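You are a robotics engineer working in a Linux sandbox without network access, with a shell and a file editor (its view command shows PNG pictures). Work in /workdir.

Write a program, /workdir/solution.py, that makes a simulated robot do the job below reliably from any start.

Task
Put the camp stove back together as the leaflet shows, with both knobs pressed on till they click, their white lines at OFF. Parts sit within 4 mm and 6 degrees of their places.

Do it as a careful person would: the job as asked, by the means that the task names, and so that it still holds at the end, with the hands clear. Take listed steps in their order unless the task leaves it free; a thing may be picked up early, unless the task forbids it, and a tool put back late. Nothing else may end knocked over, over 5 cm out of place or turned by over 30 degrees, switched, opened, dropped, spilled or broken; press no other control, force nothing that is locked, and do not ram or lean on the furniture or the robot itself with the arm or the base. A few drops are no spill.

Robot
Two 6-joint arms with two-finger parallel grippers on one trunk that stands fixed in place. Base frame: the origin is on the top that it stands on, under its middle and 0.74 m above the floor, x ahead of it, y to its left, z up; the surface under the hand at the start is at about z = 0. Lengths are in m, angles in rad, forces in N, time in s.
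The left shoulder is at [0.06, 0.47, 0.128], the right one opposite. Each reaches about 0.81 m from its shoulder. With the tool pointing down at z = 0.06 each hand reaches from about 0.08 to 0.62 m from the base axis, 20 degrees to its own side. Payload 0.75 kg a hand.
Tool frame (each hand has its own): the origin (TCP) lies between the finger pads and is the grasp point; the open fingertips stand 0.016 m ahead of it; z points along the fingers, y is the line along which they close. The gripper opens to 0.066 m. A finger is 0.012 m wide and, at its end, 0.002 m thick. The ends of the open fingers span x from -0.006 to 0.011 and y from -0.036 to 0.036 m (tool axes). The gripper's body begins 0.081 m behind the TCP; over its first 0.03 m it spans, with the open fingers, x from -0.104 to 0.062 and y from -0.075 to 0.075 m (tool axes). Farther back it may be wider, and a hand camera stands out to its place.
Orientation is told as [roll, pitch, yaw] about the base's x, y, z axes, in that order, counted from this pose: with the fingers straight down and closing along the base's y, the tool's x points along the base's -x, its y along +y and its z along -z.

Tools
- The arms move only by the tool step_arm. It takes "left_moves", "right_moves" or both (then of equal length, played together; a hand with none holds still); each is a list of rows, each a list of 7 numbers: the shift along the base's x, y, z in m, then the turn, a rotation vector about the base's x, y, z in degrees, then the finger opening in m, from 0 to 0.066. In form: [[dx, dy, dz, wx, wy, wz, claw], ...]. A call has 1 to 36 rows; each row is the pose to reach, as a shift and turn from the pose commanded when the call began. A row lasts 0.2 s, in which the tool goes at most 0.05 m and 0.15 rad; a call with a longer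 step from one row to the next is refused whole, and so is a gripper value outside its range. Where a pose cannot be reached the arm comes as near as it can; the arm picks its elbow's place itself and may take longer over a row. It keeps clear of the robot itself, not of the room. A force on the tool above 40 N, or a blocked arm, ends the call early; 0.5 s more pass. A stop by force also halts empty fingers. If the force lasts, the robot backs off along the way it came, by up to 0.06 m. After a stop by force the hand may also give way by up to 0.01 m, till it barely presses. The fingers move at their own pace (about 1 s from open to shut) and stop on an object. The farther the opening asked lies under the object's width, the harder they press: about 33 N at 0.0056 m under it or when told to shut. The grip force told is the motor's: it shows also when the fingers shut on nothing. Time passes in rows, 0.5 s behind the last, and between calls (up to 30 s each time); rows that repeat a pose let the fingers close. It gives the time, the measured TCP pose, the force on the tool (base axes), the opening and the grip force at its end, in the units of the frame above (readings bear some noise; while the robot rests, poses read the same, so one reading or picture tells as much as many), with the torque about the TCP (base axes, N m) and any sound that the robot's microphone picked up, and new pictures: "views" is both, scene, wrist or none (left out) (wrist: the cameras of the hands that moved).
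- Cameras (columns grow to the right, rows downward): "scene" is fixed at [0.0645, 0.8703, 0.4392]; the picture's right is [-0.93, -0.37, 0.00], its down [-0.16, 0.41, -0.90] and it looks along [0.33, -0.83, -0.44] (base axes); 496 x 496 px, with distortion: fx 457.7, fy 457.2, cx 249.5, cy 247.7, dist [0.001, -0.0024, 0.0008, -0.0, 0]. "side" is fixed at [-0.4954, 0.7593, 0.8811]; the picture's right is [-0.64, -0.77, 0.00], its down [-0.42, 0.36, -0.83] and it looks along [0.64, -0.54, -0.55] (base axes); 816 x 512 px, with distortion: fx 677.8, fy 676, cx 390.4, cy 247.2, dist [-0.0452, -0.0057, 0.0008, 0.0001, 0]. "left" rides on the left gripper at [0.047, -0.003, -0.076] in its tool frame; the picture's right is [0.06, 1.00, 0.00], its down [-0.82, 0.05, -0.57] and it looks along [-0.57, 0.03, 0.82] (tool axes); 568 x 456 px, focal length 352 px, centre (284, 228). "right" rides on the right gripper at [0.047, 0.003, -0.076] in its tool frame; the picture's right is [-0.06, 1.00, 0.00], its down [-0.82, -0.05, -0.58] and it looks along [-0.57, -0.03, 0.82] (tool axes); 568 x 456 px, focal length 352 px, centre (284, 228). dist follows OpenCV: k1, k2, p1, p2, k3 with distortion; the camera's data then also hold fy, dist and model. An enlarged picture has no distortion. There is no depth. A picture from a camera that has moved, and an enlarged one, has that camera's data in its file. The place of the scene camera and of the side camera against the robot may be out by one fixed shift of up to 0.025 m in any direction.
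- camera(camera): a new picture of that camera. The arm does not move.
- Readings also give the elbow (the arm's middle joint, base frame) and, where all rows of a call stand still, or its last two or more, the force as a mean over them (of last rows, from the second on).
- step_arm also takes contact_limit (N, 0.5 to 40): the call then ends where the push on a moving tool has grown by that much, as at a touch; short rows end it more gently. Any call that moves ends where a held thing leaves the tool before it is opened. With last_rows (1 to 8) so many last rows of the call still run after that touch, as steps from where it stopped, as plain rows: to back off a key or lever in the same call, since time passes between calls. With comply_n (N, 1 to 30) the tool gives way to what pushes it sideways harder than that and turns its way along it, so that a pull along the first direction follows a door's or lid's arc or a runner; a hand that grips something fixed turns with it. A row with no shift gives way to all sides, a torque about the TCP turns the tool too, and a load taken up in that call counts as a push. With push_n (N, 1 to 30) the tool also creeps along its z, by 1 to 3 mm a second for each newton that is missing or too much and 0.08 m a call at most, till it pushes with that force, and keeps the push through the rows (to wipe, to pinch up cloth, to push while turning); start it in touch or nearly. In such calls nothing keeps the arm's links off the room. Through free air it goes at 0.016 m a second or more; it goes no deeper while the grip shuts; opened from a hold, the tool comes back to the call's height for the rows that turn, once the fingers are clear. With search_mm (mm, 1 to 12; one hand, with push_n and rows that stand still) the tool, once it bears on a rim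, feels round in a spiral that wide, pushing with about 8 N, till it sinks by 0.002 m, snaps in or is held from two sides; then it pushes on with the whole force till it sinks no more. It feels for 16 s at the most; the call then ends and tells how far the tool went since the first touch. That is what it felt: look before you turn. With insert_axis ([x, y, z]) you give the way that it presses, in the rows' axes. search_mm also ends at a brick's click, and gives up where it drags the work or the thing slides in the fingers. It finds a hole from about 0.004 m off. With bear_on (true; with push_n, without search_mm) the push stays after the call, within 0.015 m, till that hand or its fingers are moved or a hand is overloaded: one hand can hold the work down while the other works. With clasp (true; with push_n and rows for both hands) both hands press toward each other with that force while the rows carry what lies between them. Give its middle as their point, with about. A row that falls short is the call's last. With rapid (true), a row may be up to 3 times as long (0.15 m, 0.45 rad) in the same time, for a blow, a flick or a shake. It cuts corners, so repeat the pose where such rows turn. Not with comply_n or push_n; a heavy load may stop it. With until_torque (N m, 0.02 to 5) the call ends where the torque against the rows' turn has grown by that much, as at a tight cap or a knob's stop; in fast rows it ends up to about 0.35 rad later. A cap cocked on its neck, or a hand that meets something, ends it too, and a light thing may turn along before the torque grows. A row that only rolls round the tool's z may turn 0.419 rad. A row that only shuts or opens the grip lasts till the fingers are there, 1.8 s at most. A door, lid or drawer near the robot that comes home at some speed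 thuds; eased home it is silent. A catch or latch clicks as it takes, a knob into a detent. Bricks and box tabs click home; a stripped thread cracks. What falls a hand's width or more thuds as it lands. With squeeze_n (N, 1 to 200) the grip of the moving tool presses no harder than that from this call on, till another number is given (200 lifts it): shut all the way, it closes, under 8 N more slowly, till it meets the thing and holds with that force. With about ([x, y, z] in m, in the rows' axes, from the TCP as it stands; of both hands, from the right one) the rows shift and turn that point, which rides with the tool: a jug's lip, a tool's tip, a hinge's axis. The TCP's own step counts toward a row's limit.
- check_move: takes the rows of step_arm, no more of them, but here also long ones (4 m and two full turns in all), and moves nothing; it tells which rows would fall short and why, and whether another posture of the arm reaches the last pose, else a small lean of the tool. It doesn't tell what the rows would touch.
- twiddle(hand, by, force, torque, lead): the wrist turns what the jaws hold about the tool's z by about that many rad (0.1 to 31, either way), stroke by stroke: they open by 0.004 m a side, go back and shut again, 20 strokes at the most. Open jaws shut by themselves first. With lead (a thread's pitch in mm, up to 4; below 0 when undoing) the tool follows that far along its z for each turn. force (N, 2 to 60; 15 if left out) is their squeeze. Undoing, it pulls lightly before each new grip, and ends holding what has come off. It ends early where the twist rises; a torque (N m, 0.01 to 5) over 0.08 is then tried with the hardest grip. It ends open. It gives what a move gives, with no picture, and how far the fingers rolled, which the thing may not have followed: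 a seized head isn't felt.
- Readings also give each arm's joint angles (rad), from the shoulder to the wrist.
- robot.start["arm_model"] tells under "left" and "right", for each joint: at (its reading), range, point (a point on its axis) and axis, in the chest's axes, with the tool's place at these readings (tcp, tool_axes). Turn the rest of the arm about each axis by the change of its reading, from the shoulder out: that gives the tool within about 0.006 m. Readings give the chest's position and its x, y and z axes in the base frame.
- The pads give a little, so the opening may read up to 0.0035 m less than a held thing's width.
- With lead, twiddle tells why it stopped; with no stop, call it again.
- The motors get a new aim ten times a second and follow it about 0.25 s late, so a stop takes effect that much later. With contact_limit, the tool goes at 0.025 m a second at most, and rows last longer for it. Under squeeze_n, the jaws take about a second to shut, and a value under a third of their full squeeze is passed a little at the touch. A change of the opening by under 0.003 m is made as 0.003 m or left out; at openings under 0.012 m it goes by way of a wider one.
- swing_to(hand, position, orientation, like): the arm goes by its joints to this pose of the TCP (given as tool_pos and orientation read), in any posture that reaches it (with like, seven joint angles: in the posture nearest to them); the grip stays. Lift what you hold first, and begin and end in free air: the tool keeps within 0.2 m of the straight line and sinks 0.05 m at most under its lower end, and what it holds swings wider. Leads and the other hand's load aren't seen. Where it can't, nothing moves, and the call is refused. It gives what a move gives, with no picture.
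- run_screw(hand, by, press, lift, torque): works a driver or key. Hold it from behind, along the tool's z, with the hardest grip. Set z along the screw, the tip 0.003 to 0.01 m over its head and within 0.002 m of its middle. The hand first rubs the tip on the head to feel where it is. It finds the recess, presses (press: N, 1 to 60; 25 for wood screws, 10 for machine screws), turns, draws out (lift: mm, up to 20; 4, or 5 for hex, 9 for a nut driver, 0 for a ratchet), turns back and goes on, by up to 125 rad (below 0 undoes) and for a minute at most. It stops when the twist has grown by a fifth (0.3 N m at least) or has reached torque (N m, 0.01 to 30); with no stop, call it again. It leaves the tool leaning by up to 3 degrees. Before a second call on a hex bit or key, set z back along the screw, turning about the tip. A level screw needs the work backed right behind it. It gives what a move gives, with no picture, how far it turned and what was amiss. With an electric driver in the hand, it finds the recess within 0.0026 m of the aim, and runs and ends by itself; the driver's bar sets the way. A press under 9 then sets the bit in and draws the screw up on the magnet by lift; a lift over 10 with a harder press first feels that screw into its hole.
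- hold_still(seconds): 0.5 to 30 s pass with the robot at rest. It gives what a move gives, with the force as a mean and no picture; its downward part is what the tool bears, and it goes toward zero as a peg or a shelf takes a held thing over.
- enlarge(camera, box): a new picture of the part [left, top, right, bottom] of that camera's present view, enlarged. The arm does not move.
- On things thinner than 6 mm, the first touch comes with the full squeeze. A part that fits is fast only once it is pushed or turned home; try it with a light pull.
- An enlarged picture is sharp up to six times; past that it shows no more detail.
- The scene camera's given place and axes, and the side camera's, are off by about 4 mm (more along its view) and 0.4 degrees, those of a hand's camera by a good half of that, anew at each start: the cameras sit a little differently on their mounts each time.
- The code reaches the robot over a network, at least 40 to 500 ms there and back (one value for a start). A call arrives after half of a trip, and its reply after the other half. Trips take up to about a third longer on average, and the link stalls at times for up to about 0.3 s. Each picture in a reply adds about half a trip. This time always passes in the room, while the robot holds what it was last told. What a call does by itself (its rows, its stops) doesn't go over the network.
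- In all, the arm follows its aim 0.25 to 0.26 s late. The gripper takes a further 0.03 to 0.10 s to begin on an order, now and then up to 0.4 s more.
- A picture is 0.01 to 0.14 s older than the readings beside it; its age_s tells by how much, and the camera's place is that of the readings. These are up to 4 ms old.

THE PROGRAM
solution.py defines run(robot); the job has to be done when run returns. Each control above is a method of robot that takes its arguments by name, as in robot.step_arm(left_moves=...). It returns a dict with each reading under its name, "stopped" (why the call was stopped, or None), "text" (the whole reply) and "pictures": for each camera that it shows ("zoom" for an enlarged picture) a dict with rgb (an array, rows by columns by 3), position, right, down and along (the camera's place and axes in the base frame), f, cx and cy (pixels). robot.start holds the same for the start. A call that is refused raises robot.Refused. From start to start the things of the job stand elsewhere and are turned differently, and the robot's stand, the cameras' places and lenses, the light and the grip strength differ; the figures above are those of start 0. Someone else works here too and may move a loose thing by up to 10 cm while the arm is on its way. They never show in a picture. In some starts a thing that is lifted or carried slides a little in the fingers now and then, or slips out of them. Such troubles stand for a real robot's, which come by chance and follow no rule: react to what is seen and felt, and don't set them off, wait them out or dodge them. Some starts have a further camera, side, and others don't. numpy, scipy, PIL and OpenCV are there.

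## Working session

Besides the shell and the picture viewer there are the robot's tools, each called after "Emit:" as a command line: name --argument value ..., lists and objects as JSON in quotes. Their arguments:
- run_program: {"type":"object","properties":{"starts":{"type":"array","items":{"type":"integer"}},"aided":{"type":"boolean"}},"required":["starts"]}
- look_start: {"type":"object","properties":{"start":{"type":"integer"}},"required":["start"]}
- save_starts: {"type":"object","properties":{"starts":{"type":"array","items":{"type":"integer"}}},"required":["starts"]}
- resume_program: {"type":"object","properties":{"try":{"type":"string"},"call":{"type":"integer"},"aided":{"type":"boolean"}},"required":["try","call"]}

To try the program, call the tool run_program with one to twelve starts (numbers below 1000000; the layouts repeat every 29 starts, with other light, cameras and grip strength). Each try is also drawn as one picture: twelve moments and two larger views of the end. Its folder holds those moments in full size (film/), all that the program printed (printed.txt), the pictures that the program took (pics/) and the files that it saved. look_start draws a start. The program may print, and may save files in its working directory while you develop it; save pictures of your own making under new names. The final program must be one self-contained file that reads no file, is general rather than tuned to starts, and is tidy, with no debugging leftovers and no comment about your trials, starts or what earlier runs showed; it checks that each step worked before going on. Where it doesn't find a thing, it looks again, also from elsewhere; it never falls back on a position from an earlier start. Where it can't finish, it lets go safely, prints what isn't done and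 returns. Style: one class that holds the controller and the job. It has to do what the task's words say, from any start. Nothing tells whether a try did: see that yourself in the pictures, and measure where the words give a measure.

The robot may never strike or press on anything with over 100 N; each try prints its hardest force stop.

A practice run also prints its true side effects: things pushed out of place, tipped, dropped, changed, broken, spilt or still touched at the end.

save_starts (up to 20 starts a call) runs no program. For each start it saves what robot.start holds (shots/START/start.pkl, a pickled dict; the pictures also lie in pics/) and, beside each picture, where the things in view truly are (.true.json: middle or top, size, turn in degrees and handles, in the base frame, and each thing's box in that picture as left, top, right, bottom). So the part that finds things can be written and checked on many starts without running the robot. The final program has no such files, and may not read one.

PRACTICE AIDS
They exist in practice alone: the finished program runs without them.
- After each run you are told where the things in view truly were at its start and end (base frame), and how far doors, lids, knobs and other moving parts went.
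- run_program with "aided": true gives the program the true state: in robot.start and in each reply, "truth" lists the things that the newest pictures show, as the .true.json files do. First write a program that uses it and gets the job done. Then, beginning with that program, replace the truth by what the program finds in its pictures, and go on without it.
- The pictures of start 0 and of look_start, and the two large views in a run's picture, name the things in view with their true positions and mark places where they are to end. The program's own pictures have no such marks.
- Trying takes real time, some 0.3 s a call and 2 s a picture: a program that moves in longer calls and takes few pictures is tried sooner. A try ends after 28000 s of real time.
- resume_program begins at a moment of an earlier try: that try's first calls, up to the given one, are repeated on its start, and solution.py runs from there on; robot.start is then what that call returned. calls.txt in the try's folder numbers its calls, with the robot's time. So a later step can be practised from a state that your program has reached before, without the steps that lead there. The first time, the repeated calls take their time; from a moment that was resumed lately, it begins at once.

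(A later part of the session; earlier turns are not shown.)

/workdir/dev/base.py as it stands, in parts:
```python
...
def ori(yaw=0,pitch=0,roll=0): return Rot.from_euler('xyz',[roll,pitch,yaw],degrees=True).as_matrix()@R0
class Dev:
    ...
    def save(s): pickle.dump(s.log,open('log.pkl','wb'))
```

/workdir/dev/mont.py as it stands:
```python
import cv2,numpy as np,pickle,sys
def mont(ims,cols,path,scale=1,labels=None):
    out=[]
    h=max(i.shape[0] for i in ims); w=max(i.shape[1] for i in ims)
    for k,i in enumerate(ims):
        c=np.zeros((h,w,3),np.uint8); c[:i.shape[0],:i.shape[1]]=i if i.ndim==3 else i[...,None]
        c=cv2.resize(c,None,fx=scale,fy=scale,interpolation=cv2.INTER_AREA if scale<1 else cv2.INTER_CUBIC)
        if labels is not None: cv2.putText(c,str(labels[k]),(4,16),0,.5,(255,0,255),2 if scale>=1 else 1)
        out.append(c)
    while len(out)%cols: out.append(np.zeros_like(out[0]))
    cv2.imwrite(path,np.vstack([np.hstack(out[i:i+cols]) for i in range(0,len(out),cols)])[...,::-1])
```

View /tmp/a.png

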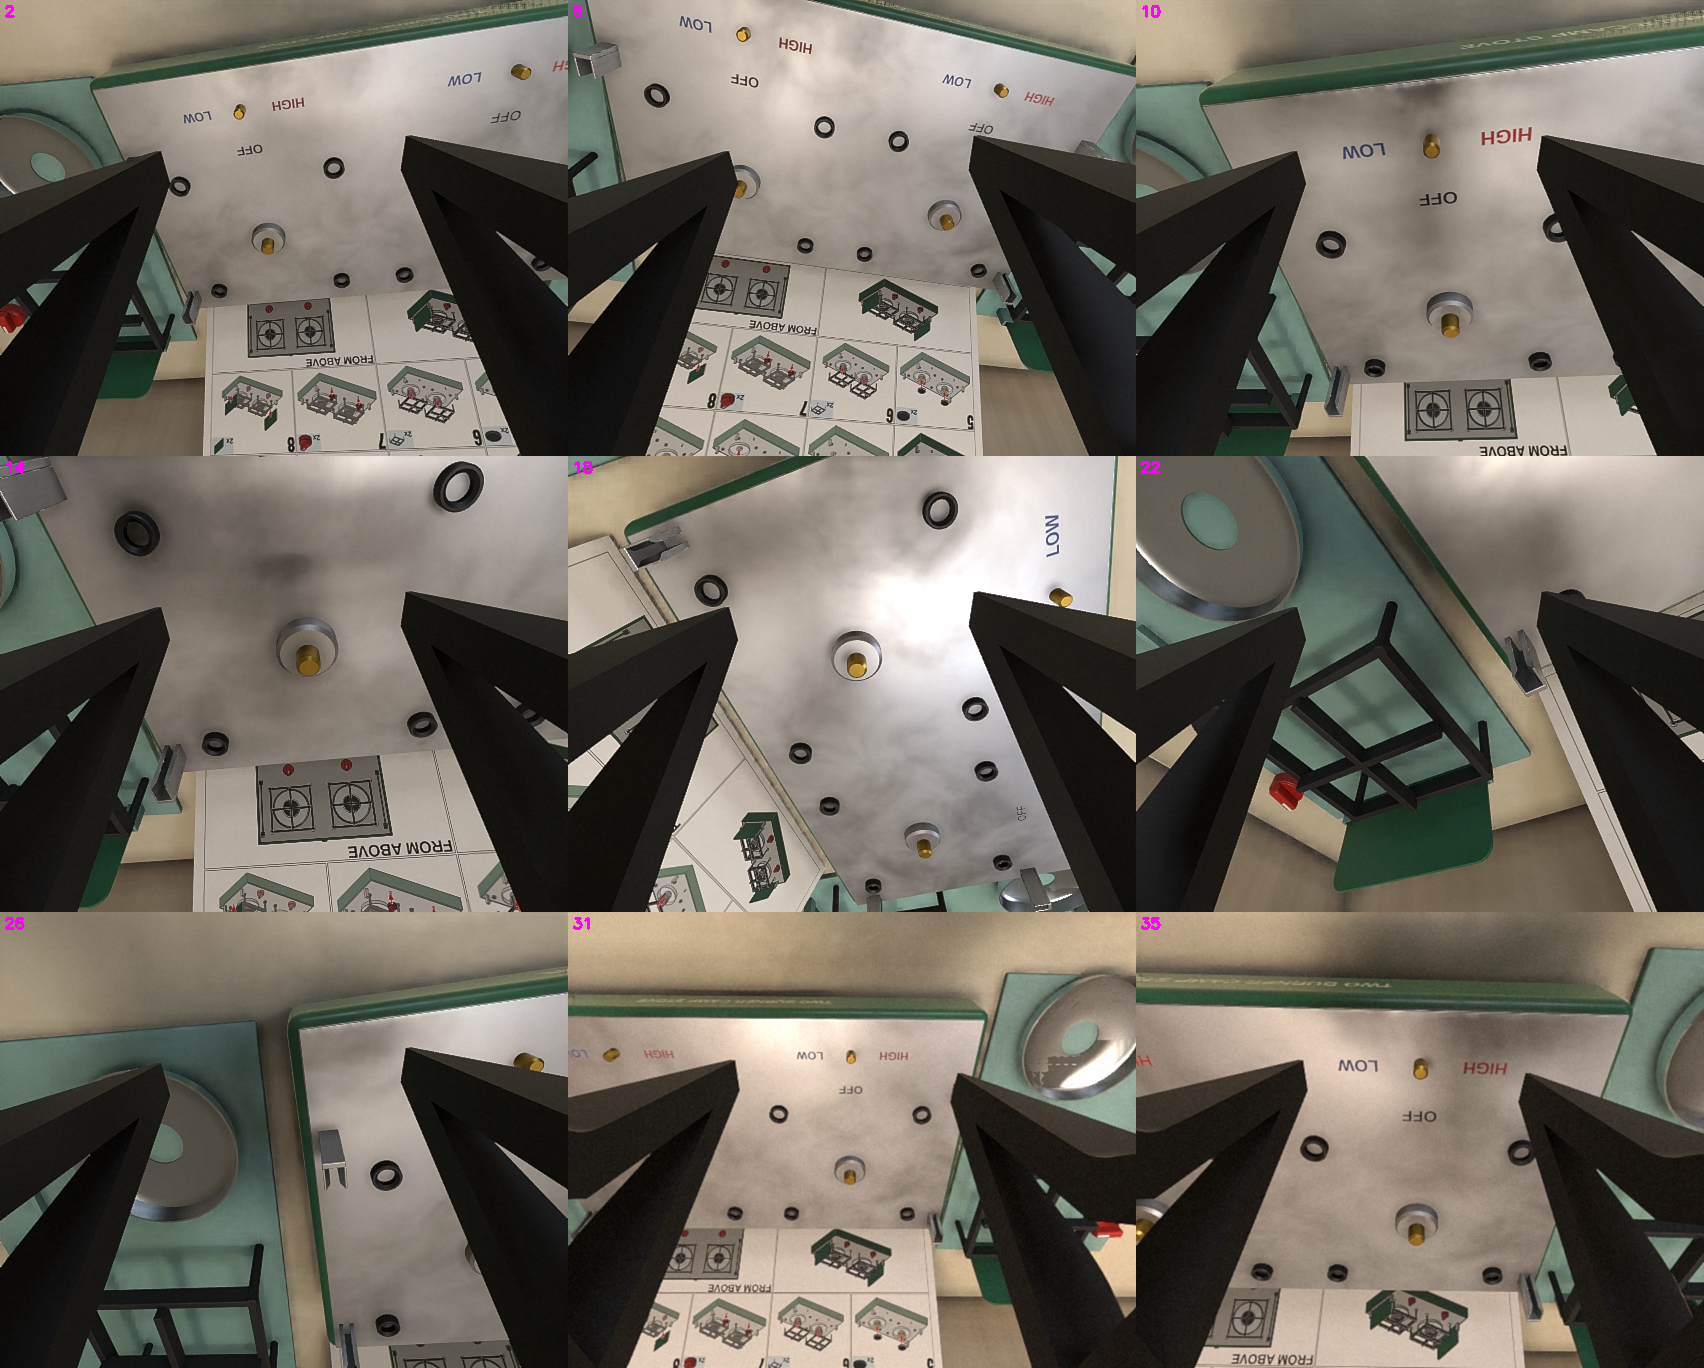

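View /tmp/b.png

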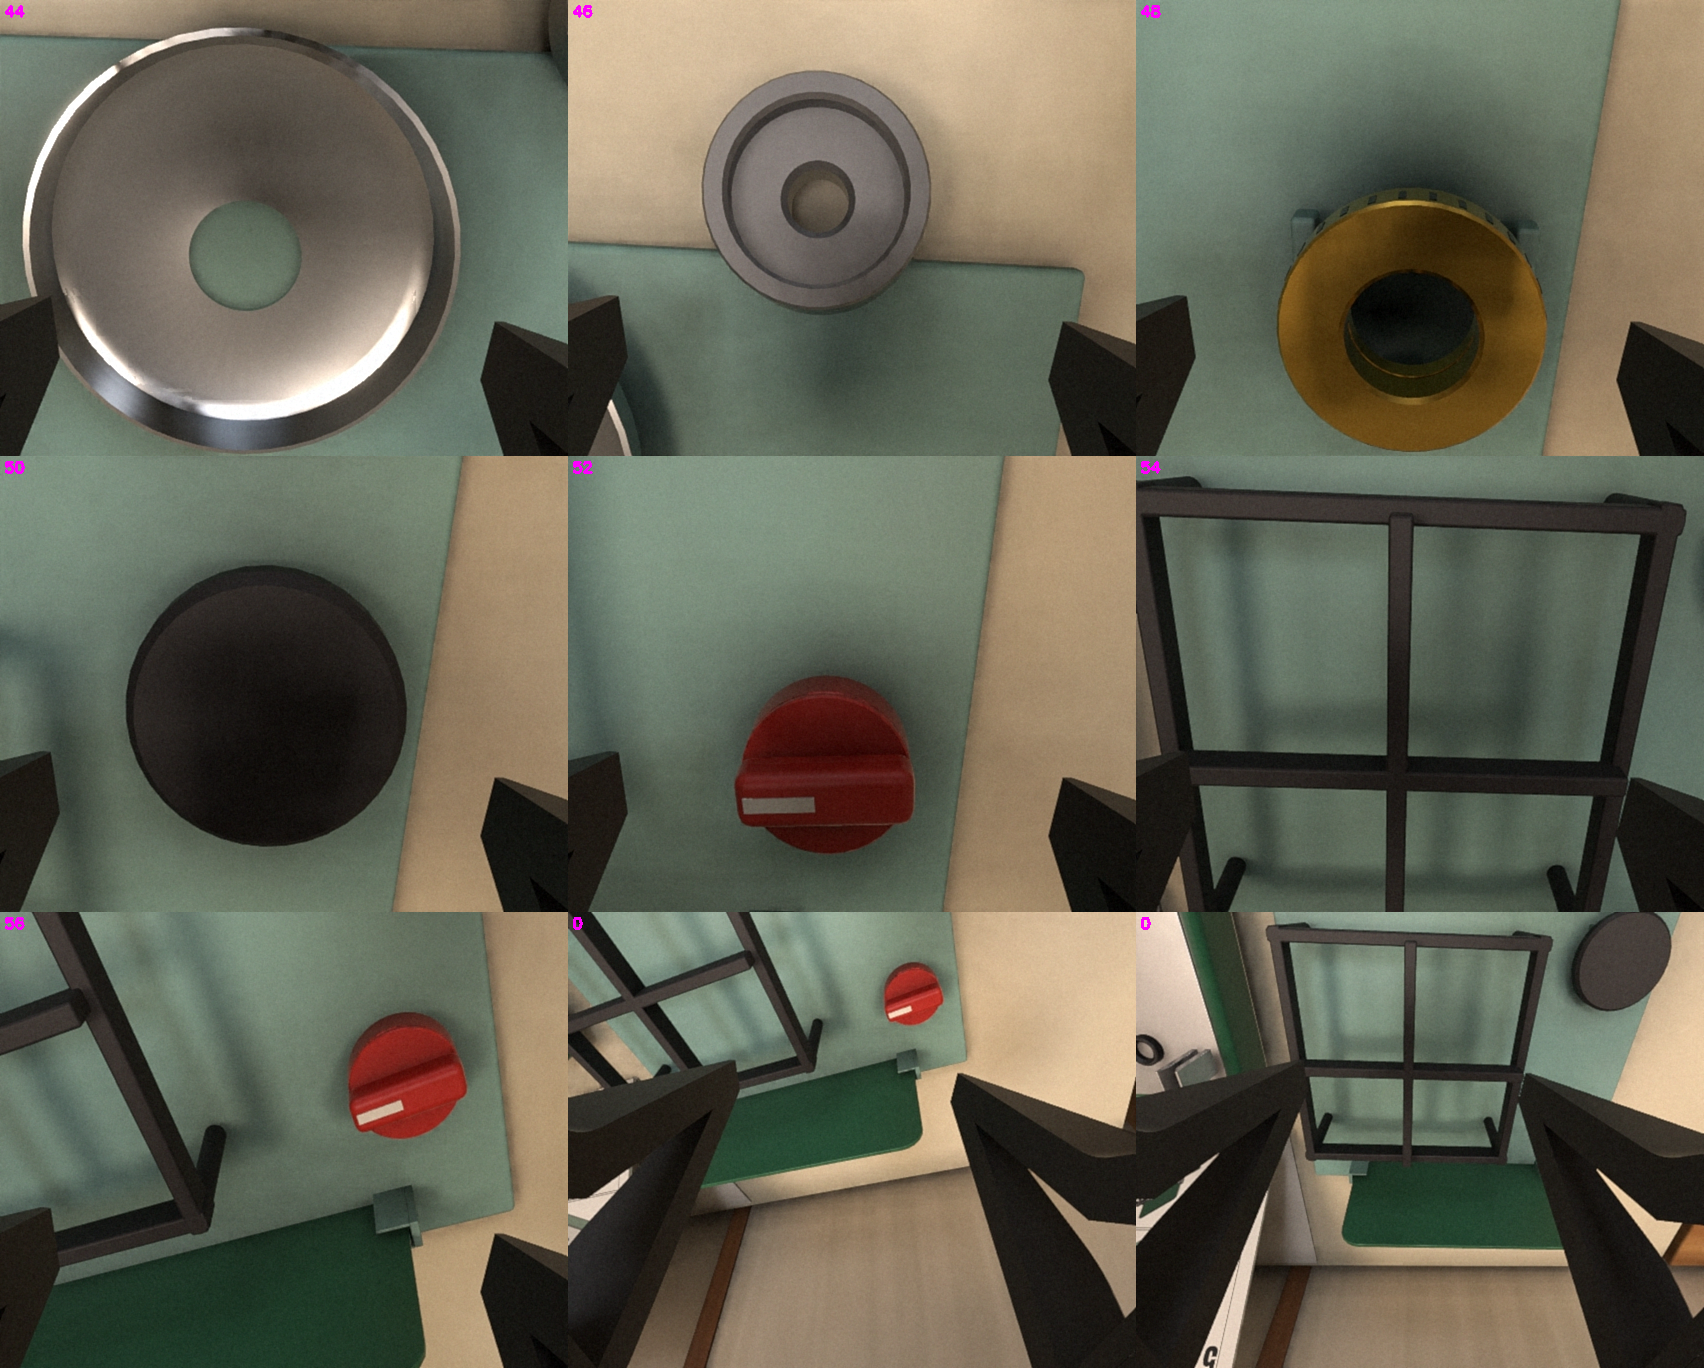

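```bash
cd /workdir; cat > /tmp/v.py <<'E'
import sys; sys.path.insert(0,'/workdir/dev')
from mont import *
L=pickle.load(open('runs/005_start0/log.pkl','rb'))
def z(i): return list(L[i][1]['pictures'].values())[0]['rgb']
mont([z(i) for i in (15,17,19,25,27,28)],3,'/tmp/a.png',1,(15,17,19,25,27,28))
E
python3 /tmp/v.py
```

```text
(no output)
```

View /tmp/a.png

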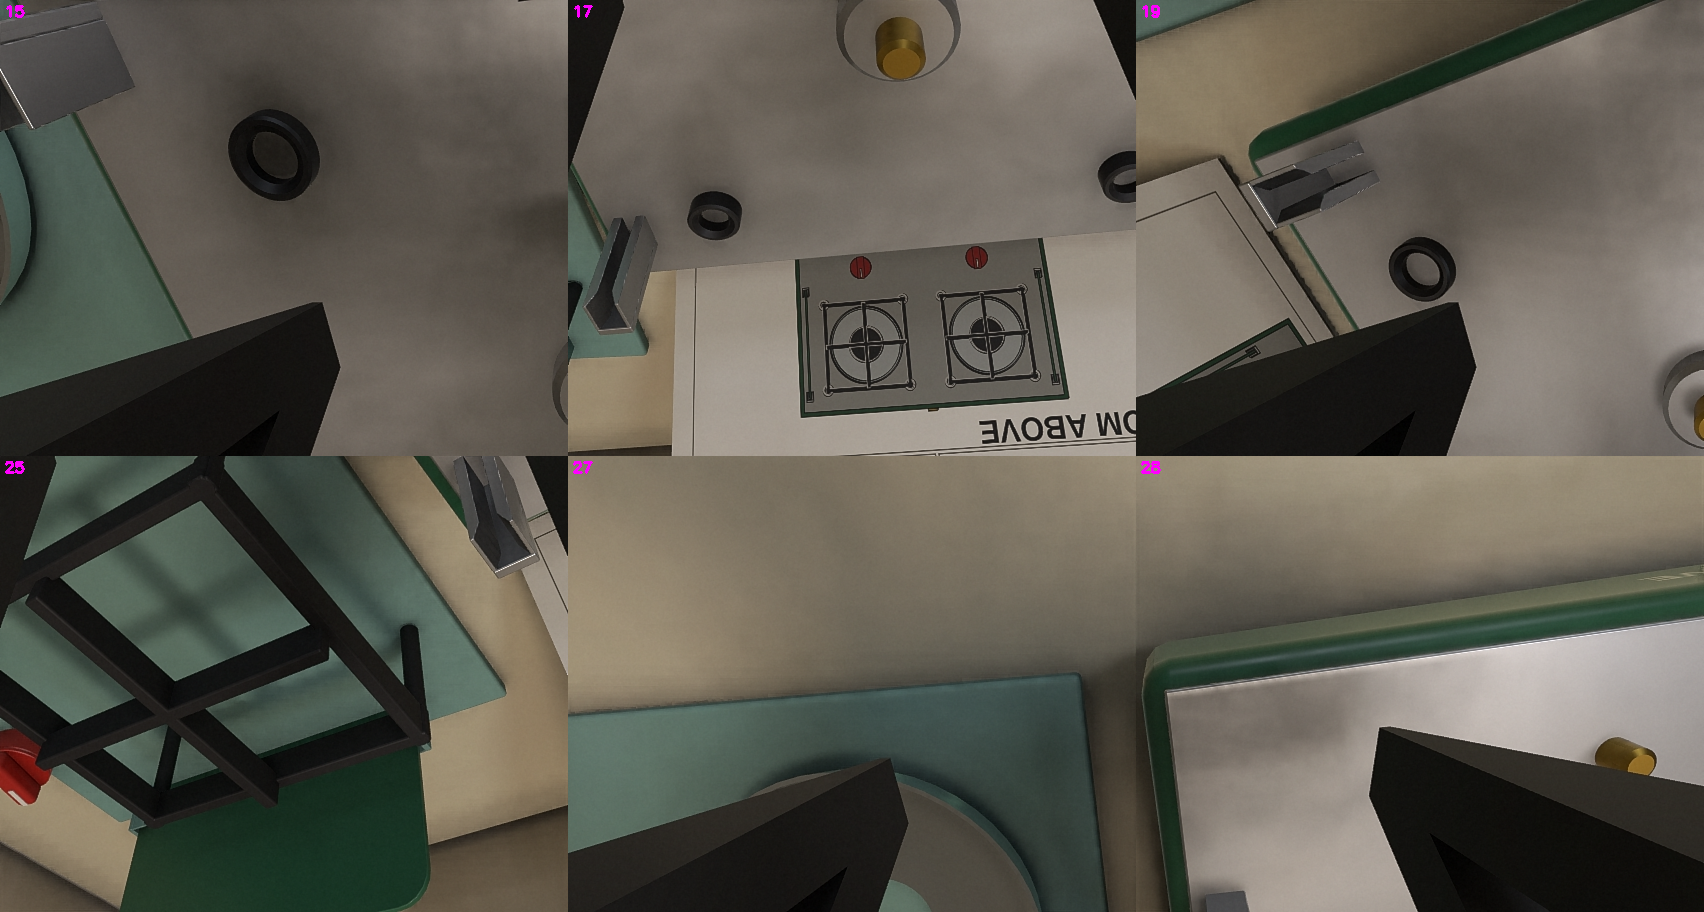

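```bash
cd /workdir; cat > /tmp/ba.py <<'E'
import sys; sys.path.insert(0,'/workdir/dev')
from mont import *
from scipy.optimize import least_squares
from scipy.spatial.transform import Rotation as Rot
L=pickle.load(open('runs/005_start0/log.pkl','rb'))
def cam(i): return list(L[i][1]['pictures'].values())[0]
# name: s<side><o/i><f/b>, j<side>, k<side>
obs={2:{'sRof':(180,186),'sRif':(334,168),'sRob':(219,291),'sRib':(342,281),'sLib':(404,275),'jR':(267,248),'kR':(238,114),'kL':(526,74)},
6:{'sRof':(89,96),'sRif':(256,127),'sLif':(331,141),'sRib':(237,246),'sLib':(296,254),'sLob':(410,271),'jL':(379,224),'kR':(173,34),'kL':(436,92)},
10:{'sRof':(195,244),'sRob':(239,368),'sRib':(404,361),'jR':(315,330),'kR':(296,152)},
14:{'sRof':(137,77),'sRif':(458,31),'sRob':(215,288),'sRib':(422,268),'jR':(308,211)},
18:{'sRof':(372,54),'sRob':(143,134),'sRif':(407,253),'sRib':(232,297),'sLif':(418,315),'sLib':(261,350),'sLof':(434,406),'sLob':(305,430),'jR':(288,214),'jL':(356,396),'kR':(498,144)},
31:{'sLif':(211,202),'sLof':(353,203),'sLib':(224,302),'sLob':(339,302),'sRib':(167,301),'jL':(282,268),'kL':(283,147)},
35:{'sLif':(179,237),'sLib':(201,361),'sLob':(356,364),'sRib':(126,360),'jL':(280,328),'kL':(284,162)}}
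def pt(n,g):
    bx,by,a,zs,zj,kx,zk=g
    s=1 if n[1]=='L' else -1
    if n[0]=='s': return np.array([bx+(a if n[3]=='b' else -a),s*(by+(a if n[2]=='o' else -a)),zs])
    if n[0]=='j': return np.array([bx,s*by,zj])
    return np.array([kx,s*by,zk])
O=np.array([.374,-.039,0])
ids=list(obs)
def res(x,v=False):
    r=[]
    for k,i in enumerate(ids):
        c=cam(i); d=x[7+6*k:13+6*k]
        R=Rot.from_rotvec(d[:3]).as_matrix()@np.stack([c['right'],c['down'],c['along']],1); p=c['position']+d[3:]
        for n,uv in obs[i].items():
            q=(pt(n,x[:7])+O-p)@R
            r+=[q[0]/q[2]*c['f']+c['cx']-uv[0],q[1]/q[2]*c['f']+c['cy']-uv[1]]
        h='left' if i>30 else 'right'
        tcp=np.array(L[i][1][h+'_tool_pos'])
        dt=p+Rot.from_rotvec(d[:3]).apply(tcp-c['position'])-tcp
        r+=list(dt/.006)
        if v: print(i,'rot',np.degrees(d[:3]).round(2),'cam',(d[3:]*1000).round(1),'tcp',(dt*1000).round(1))
    return np.array(r)
s=least_squares(res,np.r_[.04,.1,.065,.06,.08,-.09,.07,np.zeros(6*len(ids))],x_scale=.01)
print((s.x[:7]*1000).round(1),np.sqrt(np.mean(s.fun**2))); res(s.x,True)
pickle.dump({i:s.x[7+6*k:13+6*k] for k,i in enumerate(ids)},open('/tmp/ba.pkl','wb'))
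E
python3 /tmp/ba.py
```

```text
[ 24.   97.2  65.5  64.1  80.4 -98.3  72.5] 0.4409582265005316
2 rot [-0.8  -2.45 -4.84] cam [ 1.7  6.1 -4.1] tcp [ 4.2  1.  -1.9]
6 rot [-0.33 -2.03 -5.21] cam [-0.2  5.7 -3.6] tcp [ 3.5  0.9 -1.9]
10 rot [-0.69 -2.57 -3.92] cam [ 0.   4.2 -3.1] tcp [ 2.9 -0.  -0.8]
14 rot [-1.04 -2.33 -4.02] cam [-1.1  5.2 -3.9] tcp [ 1.6  0.3 -1.8]
18 rot [-1.46 -1.89 -4.37] cam [-6.1  5.9 -1.7] tcp [-0.4  3.1 -2.4]
31 rot [ 0.15  0.72 -2.6 ] cam [-4.2  3.   5.5] tcp [-5.1  1.1  4.9]
35 rot [ 0.05  0.36 -2.32] cam [-6.2  3.2  4.2] tcp [-6.6  1.3  3.9]
```

```bash
cd /workdir; cat > dev/edge.py <<'E'
import numpy as np, cv2
from scipy.spatial.transform import Rotation as Rot
from scipy.optimize import least_squares
def T_(R,p):
    T=np.eye(4); T[:3,:3]=R; T[:3,3]=p; return T
def camT(c):
    R=np.stack([c['right'],c['down'],c['along']],1); u,_,v=np.linalg.svd(R); return T_(u@v,c['position'])
def proj(c,T,P):
    q=(P-T[:3,3])@T[:3,:3]
    return q[:,:2]/q[:,2:]*c['f']+[c['cx']-.5,c['cy']-.5]
def circ(c,r,n=48):
    a=np.linspace(0,2*np.pi,n,endpoint=False)
    return np.stack([c[0]+r*np.cos(a),c[1]+r*np.sin(a),0*a+c[2]],1),np.stack([-np.sin(a),np.cos(a),0*a],1)
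def line(a,b,n):
    a,b=np.array(a,float),np.array(b,float); t=(np.arange(n)+.5)/n
    return a+t[:,None]*(b-a),np.tile((b-a)/np.linalg.norm(b-a),(n,1))
def draw(c,T,Ps,sc=1,im=None,col=(255,0,255)):
    if im is None: im=cv2.resize(c['rgb'],None,fx=sc,fy=sc,interpolation=cv2.INTER_CUBIC)
    for P in Ps:
        q=(P-T[:3,3])@T[:3,:3]; P=P[q[:,2]>.01]
        for u,v in (proj(c,T,P)+.5)*sc-.5:
            if 0<=u<im.shape[1]-1 and 0<=v<im.shape[0]-1: im[int(round(v)),int(round(u))]=col
    return im
def search(c,T,P,D,L,img):
    uv=proj(c,T,P); t=proj(c,T,P+D*1e-4)-uv; t/=np.linalg.norm(t,axis=1,keepdims=True); n=np.stack([t[:,1],-t[:,0]],1)
    s=np.arange(-L-1,L+1.01,.5)
    pr=0
    for k in(-1,0,1):
        g=(uv[:,None]+s[None,:,None]*n[:,None]+k*t[:,None]).astype(np.float32)
        pr=pr+cv2.remap(img,g[...,0],g[...,1],cv2.INTER_LINEAR,borderMode=cv2.BORDER_REPLICATE)/3
    gr=np.linalg.norm(pr[:,2:]-pr[:,:-2],axis=2); s=s[1:-1]
    i=np.argmax(gr[:,1:-1],1)+1; r=np.arange(len(i)); a,b,d=gr[r,i-1],gr[r,i],gr[r,i+1]
    off=s[i]+.5*np.clip(.5*(a-d)/np.minimum(a-2*b+d,-1e-6),-.5,.5)
    ok=(b>=a)&(b>=d)&(uv[:,0]>L)&(uv[:,1]>L)&(uv[:,0]<img.shape[1]-L)&(uv[:,1]<img.shape[0]-L)&(((P-T[:3,3])@T[:3,2])>.02)
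    return uv+off[:,None]*n,n,b*ok
E
cat > dev/stove_geo.py <<'E'
import sys; sys.path.insert(0,'/workdir/dev')
from mont import *; from edge import *
L=pickle.load(open('/workdir/runs/005_start0/log.pkl','rb'))
def cam(i): return list(L[i][1]['pictures'].values())[0]
ba=pickle.load(open('/tmp/ba.pkl','rb'))
O=np.array([.374,-.039,0])
G=dict(bx=24,by=97.2,a=65.5,sr=9.5,sh=6.5,jr=5.5,jh=22,jr2=4,jh2=19,br=15,bh=6,br2=13.5,bh2=4,kx=-98.3,kr=4,kh=13,kr2=3,kh2=11,px=125,py=205)
Z=.060
names=list(G)
def cyl(c,r,z0,z1,eye,n=40,top=True,r2=None,z2=None):
    out=[]
    e=eye[:2]-c; d=np.linalg.norm(e); a0=np.arctan2(e[1],e[0]); h=np.arccos(min(r/d,1))
    def arc(a,b,r,z,n):
        t=a+(b-a)*(np.arange(n)+.5)/n
        return np.stack([c[0]+r*np.cos(t),c[1]+r*np.sin(t),0*t+z],1),np.stack([-np.sin(t),np.cos(t),0*t],1)
    out.append(arc(a0-h,a0+h,r,z0,n//2))
    out.append(arc(a0+h,a0+2*np.pi-h,r,z1,n//2) if r2 is None else arc(0,2*np.pi,r2,z2,n//2))
    for s in(-1,1):
        p=c+r*np.array([np.cos(a0+s*h),np.sin(a0+s*h)]); out.append(line([*p,z0],[*p,z1],4))
    return out
def model(g,eye):
    g={k:v/1000 for k,v in zip(names,g)}; out=[]
    for s in(-1,1):
        for i in(-1,1):
            for j in(-1,1): out+=cyl(np.array([g['bx']+i*g['a'],s*g['by']+j*g['a']]),g['sr'],Z,Z+g['sh'],eye)
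        c=np.array([g['bx'],s*g['by']])
        out+=cyl(c,g['jr'],Z+g['bh'],Z+g['jh2'],eye,r2=g['jr2'],z2=Z+g['jh'])
        out+=cyl(c,g['br'],Z,Z+g['bh2'],eye)
        out+=cyl(np.array([g['kx'],s*g['by']]),g['kr'],Z,Z+g['kh2'],eye,r2=g['kr2'],z2=Z+g['kh'])
        out.append(line([-g['px'],s*g['py'],Z],[g['px'],s*g['py'],Z],60))
    out.append(line([-g['px'],-g['py'],Z],[-g['px'],g['py'],Z],100))
    out.append(line([g['px'],-g['py'],Z],[g['px'],g['py'],Z],50))
    return np.vstack([o[0] for o in out]),np.vstack([o[1] for o in out])
def pose(i,d):
    c=cam(i); T=camT(c); return T_(Rot.from_rotvec(d[:3]).as_matrix()@T[:3,:3],T[:3,3]+d[3:]-O)
ids=list(ba)
x=np.r_[[G[k] for k in names],np.concatenate([ba[i]*1000 for i in ids])]
ng=len(names)
FM={'right':[[(0,195),(162,146),(174,183),(85,456),(0,456)],[(568,180),(404,130),(396,170),(520,456),(568,456)]],'left':[[(0,186),(170,142),(176,183),(72,456),(0,456)],[(568,225),(388,155),(378,192),(480,456),(568,456)]]}
if __name__=='__main__':
  for it,Lp in enumerate([4,3,2,1.5,1.5]):
    M=[]
    for k,i in enumerate(ids):
        for j in range(i,i+4):
            c=cam(j); T=pose(j,x[ng+6*k:ng+6*k+6]/1000); P,D=model(x[:ng],T[:3,3])
            z=c['f']/352.3
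            img=cv2.GaussianBlur(c['rgb'].astype(np.float32),(0,0),.8)
            q,n,w=search(c,T,P,D,round(Lp*z*2)/2,img)
            m=np.zeros((456,568),np.uint8); cv2.fillPoly(m,[np.array(p) for p in FM['left' if i>30 else 'right']],1)
            uv=np.clip(proj(cam(i),T,P),0,[567,455]).astype(int)
            ok=(w>4)&(m[uv[:,1],uv[:,0]]==0)
            M.append((k,j,q[ok],n[ok],ok))
    def res(x):
        r=[]
        for k,j,q,n,ok in M:
            T=pose(j,x[ng+6*k:ng+6*k+6]/1000); P,D=model(x[:ng],T[:3,3])
            r.append(((proj(cam(j),T,P[ok])-q)*n).sum(1))
        r.append([(x[names.index('a')]-65.5)*100,(x[names.index('br2')]-13.5)])
        return np.concatenate(r)
    s=least_squares(res,x,loss='cauchy',f_scale=.5,max_nfev=8); x=s.x
    print(np.median(abs(s.fun)).round(3),len(s.fun),{k:round(float(v),2) for k,v in zip(names,x)})
  ims=[]
  for j in (15,17,19,11,13,33):
    k=[k for k,i in enumerate(ids) if i<=j<i+4][0]
    T=pose(j,x[ng+6*k:ng+6*k+6]/1000); ims.append(draw(cam(j),T,[model(x[:ng],T[:3,3])[0]]))
  mont(ims,3,'/tmp/a.png')
  pickle.dump((x,ids,names),open('/tmp/geo.pkl','wb'))
E
time python3 dev/stove_geo.py
```

```text
0.544 7284 {'bx': 24.67, 'by': 97.77, 'a': 65.85, 'sr': 8.35, 'sh': 5.48, 'jr': 5.66, 'jh': 21.75, 'jr2': 4.93, 'jh2': 19.0, 'br': 15.94, 'bh': 6.44, 'br2': 13.5, 'bh2': 4.31, 'kx': -97.79, 'kr': 3.95, 'kh': 12.32, 'kr2': 3.33, 'kh2': 11.0, 'px': 126.14, 'py': 203.81}
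0.305 7458 {'bx': 24.8, 'by': 97.74, 'a': 65.78, 'sr': 8.38, 'sh': 5.65, 'jr': 5.39, 'jh': 21.6, 'jr2': 4.85, 'jh2': 19.0, 'br': 16.0, 'bh': 9.97, 'br2': 13.5, 'bh2': 5.14, 'kx': -97.86, 'kr': 3.93, 'kh': 12.09, 'kr2': 3.29, 'kh2': 11.0, 'px': 126.84, 'py': 203.9}
0.287 7379 {'bx': 24.77, 'by': 97.74, 'a': 65.78, 'sr': 8.37, 'sh': 5.68, 'jr': 5.7, 'jh': 21.61, 'jr2': 4.84, 'jh2': 19.0, 'br': 16.01, 'bh': 9.86, 'br2': 13.5, 'bh2': 5.16, 'kx': -97.85, 'kr': 3.94, 'kh': 12.09, 'kr2': 3.29, 'kh2': 11.0, 'px': 126.85, 'py': 203.82}
0.247 7261 {'bx': 24.77, 'by': 97.76, 'a': 65.79, 'sr': 8.38, 'sh': 5.69, 'jr': 5.95, 'jh': 21.65, 'jr2': 4.77, 'jh2': 19.0, 'br': 16.02, 'bh': 9.77, 'br2': 13.5, 'bh2': 5.29, 'kx': -97.86, 'kr': 3.95, 'kh': 12.14, 'kr2': 3.25, 'kh2': 11.0, 'px': 126.88, 'py': 203.48}
0.205 7353 {'bx': 19.84, 'by': 80.6, 'a': 54.25, 'sr': 6.9, 'sh': 4.77, 'jr': 4.9, 'jh': 17.91, 'jr2': 3.9, 'jh2': 11.5, 'br': 13.18, 'bh': 8.11, 'br2': 13.5, 'bh2': 5.16, 'kx': -81.27, 'kr': 3.25, 'kh': 10.08, 'kr2': 2.65, 'kh2': 9.2, 'px': 105.2, 'py': 167.15}
real	0m38.724s
user	0m40.735s
sys	0m0.239s
```

View /tmp/a.png

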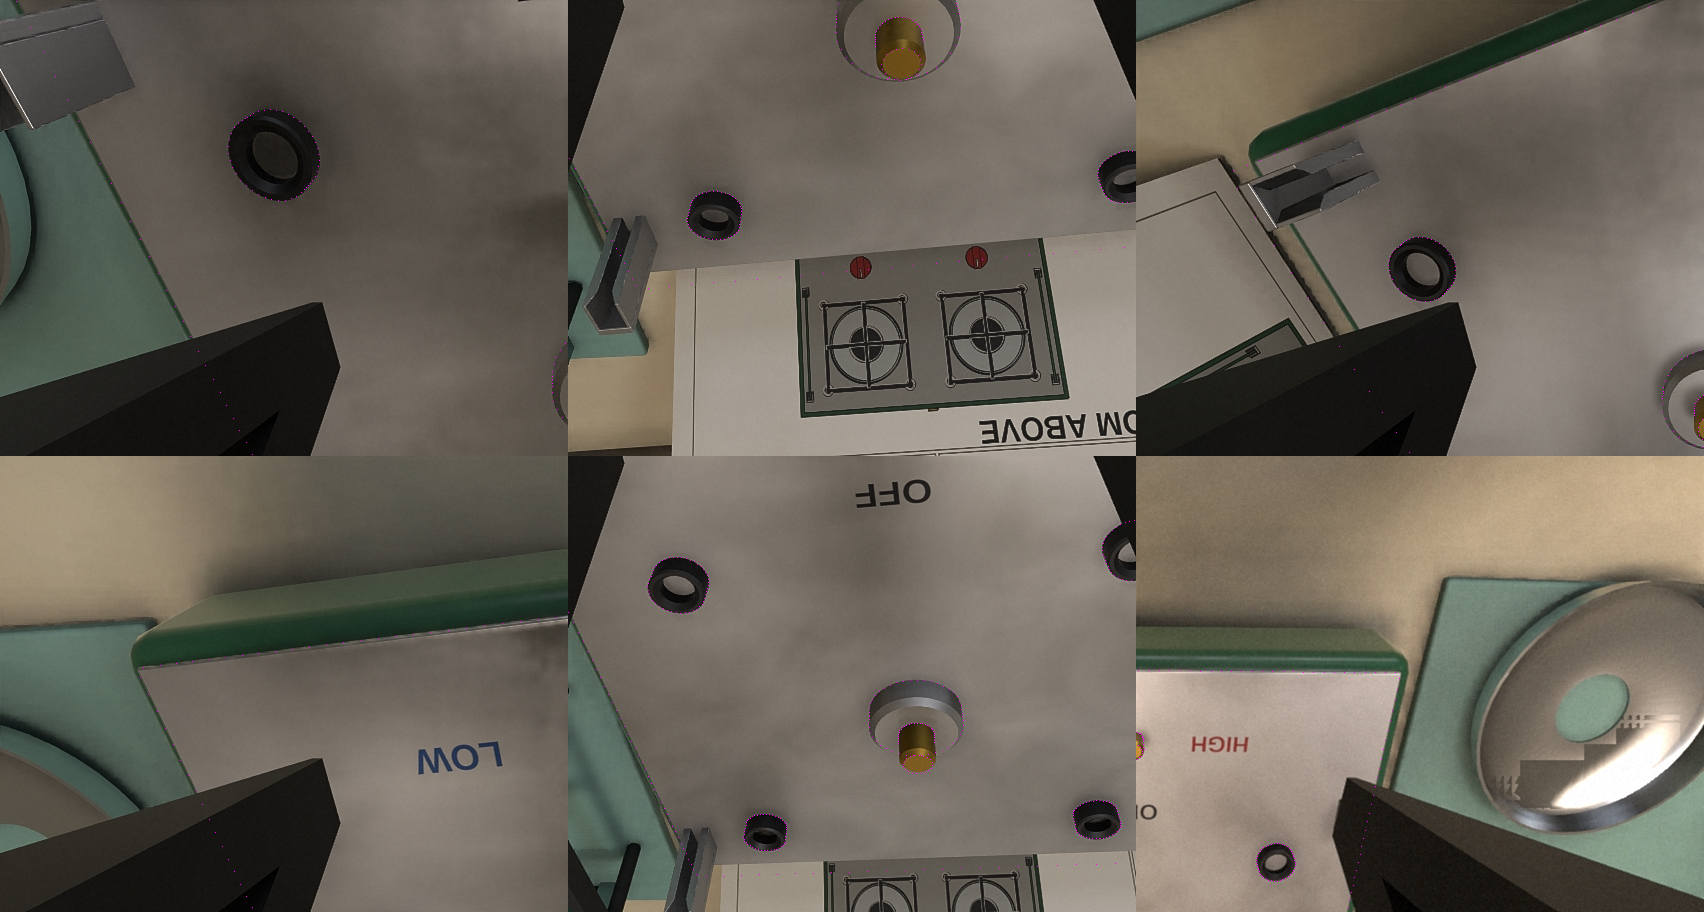

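```bash
cd /workdir; cat dev/base.py > solution.py; cat >> solution.py <<'E'
def run(robot):
    d=Dev(robot); rng=np.random.default_rng(1)
    cmd={h:d.pose(h) for h in('left','right')}
    def to(h,p,R,hold=2,views='none',tag=''):
        p0,Rc=cmd[h]; dp=np.array(p)-p0; rv=Rot.from_matrix(R@Rc.T).as_rotvec()
        n=max(1,int(np.ceil(max(np.linalg.norm(dp)/.04,np.linalg.norm(rv)/.13))))
        rows=[list(map(float,[*(dp*(i+1)/n),*np.degrees(rv*(i+1)/n),.066])) for i in range(n)]
        d.r=robot.step_arm(**{h+'_moves':rows+[rows[-1]]*hold},views=views)
        cmd[h]=(np.array(p),R); d.log.append((tag,{**d.r,'cmd':cmd[h],'hand':h}))
        if d.r['stopped'] or any('reach' in k for k in d.r): print(tag,d.r['text'])
    to('left',[.3,.35,.24],ori())
    h='right'; c=np.array([.33,-.14,.17])
    to(h,c,ori(),tag='a')
    for ax in range(3):
        for s in [2,4,6,8,10,12,14,16,18,20,18,16,14,12,10,8,6,4,2,0,-2,-4,-6,-8,0]:
            to(h,c+np.eye(3)[ax]*s/1000,ori(),hold=0,tag='small')
    for k in range(4): d.r=robot.hold_still(seconds=1+2*k); d.log.append(('hold',{**d.r,'cmd':cmd[h],'hand':h}))
    for k in range(30):
        p=np.array([rng.uniform(.2,.34),rng.uniform(-.19,-.1),rng.uniform(.14,.22)])
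        to(h,p,ori(rng.uniform(-10,45),rng.uniform(-12,12),rng.uniform(-10,10)),views='wrist',tag='rand')
    to(h,[.3,-.35,.24],ori())
    h='left'
    for k in range(20):
        p=np.array([rng.uniform(.2,.33),rng.uniform(.05,.14),rng.uniform(.14,.21)])
        to(h,p,ori(rng.uniform(-45,10),rng.uniform(-12,12),rng.uniform(-10,10)),views='wrist',tag='rand')
    d.save()
E
```

```text
(no output)
```

Emit:
run_program --starts '[0,1]'

```text
start 0: the program ran to its end; ended at 172 s after 132 calls; force stops 0; side effects: none; picture: runs/006_start0/film.png
truly, at the start (base frame, m): steel drip ring middle [0.281, 0.28, 0.017], turned 89.0 degrees; grey burner base middle [0.216, 0.382, 0.015], turned -101.0 degrees; brass flame ring middle [0.344, 0.409, 0.019], turned -91.0 degrees; black burner disc middle [0.424, 0.407, 0.018], turned -91.0 degrees; black pan support middle [0.476, 0.276, 0.042], turned -91.0 degrees; green wind shield middle [0.589, 0.314, 0.056], turned -1.0 degrees; steel drip ring middle [0.326, -0.354, 0.017], turned -93.0 degrees; grey burner base middle [0.104, -0.302, 0.01], turned -42.0 degrees; brass flame ring middle [0.229, -0.516, 0.013], turned 29.0 degrees; black burner disc middle [0.433, -0.495, 0.018], turned -93.0 degrees; black pan support middle [0.496, -0.368, 0.042], turned -93.0 degrees; green wind shield middle [0.605, -0.414, 0.056], turned -3.0 degrees; red gas knob middle [0.542, 0.409, 0.021], turned -177.0 degrees; red gas knob middle [0.532, -0.529, 0.021], turned -106.0 degrees; green camp stove middle [0.374, -0.039, 0.048], turned -90.0 degrees; left stove parts board middle [0.417, 0.317, 0.017], turned -91.0 degrees
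truly, at the end (base frame, m): steel drip ring middle [0.281, 0.28, 0.017], turned 89.0 degrees; grey burner base middle [0.216, 0.382, 0.015], turned -101.0 degrees; brass flame ring middle [0.344, 0.409, 0.019], turned -91.0 degrees; black burner disc middle [0.424, 0.407, 0.018], turned -91.0 degrees; black pan support middle [0.476, 0.276, 0.042], turned -91.0 degrees; green wind shield middle [0.589, 0.314, 0.056], turned -1.0 degrees; steel drip ring middle [0.326, -0.354, 0.017], turned -93.0 degrees; grey burner base middle [0.104, -0.302, 0.01], turned -42.0 degrees; brass flame ring middle [0.229, -0.516, 0.013], turned 29.0 degrees; black burner disc middle [0.433, -0.495, 0.018], turned -93.0 degrees; black pan support middle [0.496, -0.368, 0.042], turned -93.0 degrees; green wind shield middle [0.605, -0.414, 0.056], turned -3.0 degrees; red gas knob middle [0.542, 0.409, 0.021], turned -177.0 degrees; red gas knob middle [0.532, -0.529, 0.021], turned -106.0 degrees; green camp stove middle [0.374, -0.039, 0.048], turned -90.0 degrees; left stove parts board middle [0.417, 0.317, 0.017], turned -91.0 degrees

start 1: the program ran to its end; ended at 225 s after 132 calls; force stops 0; side effects: none; picture: runs/006_start1/film.png
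truly, at the start (base frame, m): steel drip ring middle [0.314, 0.29, 0.017], turned -89.0 degrees; grey burner base middle [0.158, 0.328, 0.01], turned -146.0 degrees; brass flame ring middle [0.346, 0.426, 0.019], turned -89.0 degrees; black burner disc middle [0.426, 0.428, 0.018], turned -89.0 degrees; black pan support middle [0.484, 0.299, 0.042], turned -89.0 degrees; green wind shield middle [0.595, 0.341, 0.056], turned 1.0 degrees; steel drip ring middle [0.33, -0.353, 0.017], turned -91.0 degrees; grey burner base middle [0.225, -0.467, 0.014], turned 125.0 degrees; brass flame ring middle [0.363, -0.489, 0.019], turned -91.0 degrees; black burner disc middle [0.443, -0.489, 0.018], turned -91.0 degrees; black pan support middle [0.5, -0.36, 0.042], turned -91.0 degrees; green wind shield middle [0.611, -0.401, 0.056], turned -1.0 degrees; red gas knob middle [0.523, 0.415, 0.021], turned 66.0 degrees; red gas knob middle [0.523, -0.49, 0.021], turned -91.0 degrees; green camp stove middle [0.374, -0.039, 0.048], turned -90.0 degrees; left stove parts board middle [0.423, 0.338, 0.017], turned -89.0 degrees
truly, at the end (base frame, m): steel drip ring middle [0.314, 0.29, 0.017], turned -89.0 degrees; grey burner base middle [0.158, 0.328, 0.01], turned -146.0 degrees; brass flame ring middle [0.346, 0.426, 0.019], turned -89.0 degrees; black burner disc middle [0.426, 0.428, 0.018], turned -89.0 degrees; black pan support middle [0.484, 0.299, 0.042], turned -89.0 degrees; green wind shield middle [0.595, 0.341, 0.056], turned 1.0 degrees; steel drip ring middle [0.33, -0.353, 0.017], turned -91.0 degrees; grey burner base middle [0.225, -0.467, 0.014], turned 125.0 degrees; brass flame ring middle [0.363, -0.489, 0.019], turned -91.0 degrees; black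 burner disc middle [0.443, -0.489, 0.018], turned -91.0 degrees; black pan support middle [0.5, -0.36, 0.042], turned -91.0 degrees; green wind shield middle [0.611, -0.401, 0.056], turned -1.0 degrees; red gas knob middle [0.523, 0.415, 0.021], turned 66.0 degrees; red gas knob middle [0.523, -0.49, 0.021], turned -91.0 degrees; green camp stove middle [0.374, -0.039, 0.048], turned -90.0 degrees; right stove parts board middle [0.439, -0.399, 0.017], turned -91.0 degrees
```

```bash
cd /workdir; ls runs
```

```text
002_start1
004_start0
005_start0
006_start0
006_start1
```

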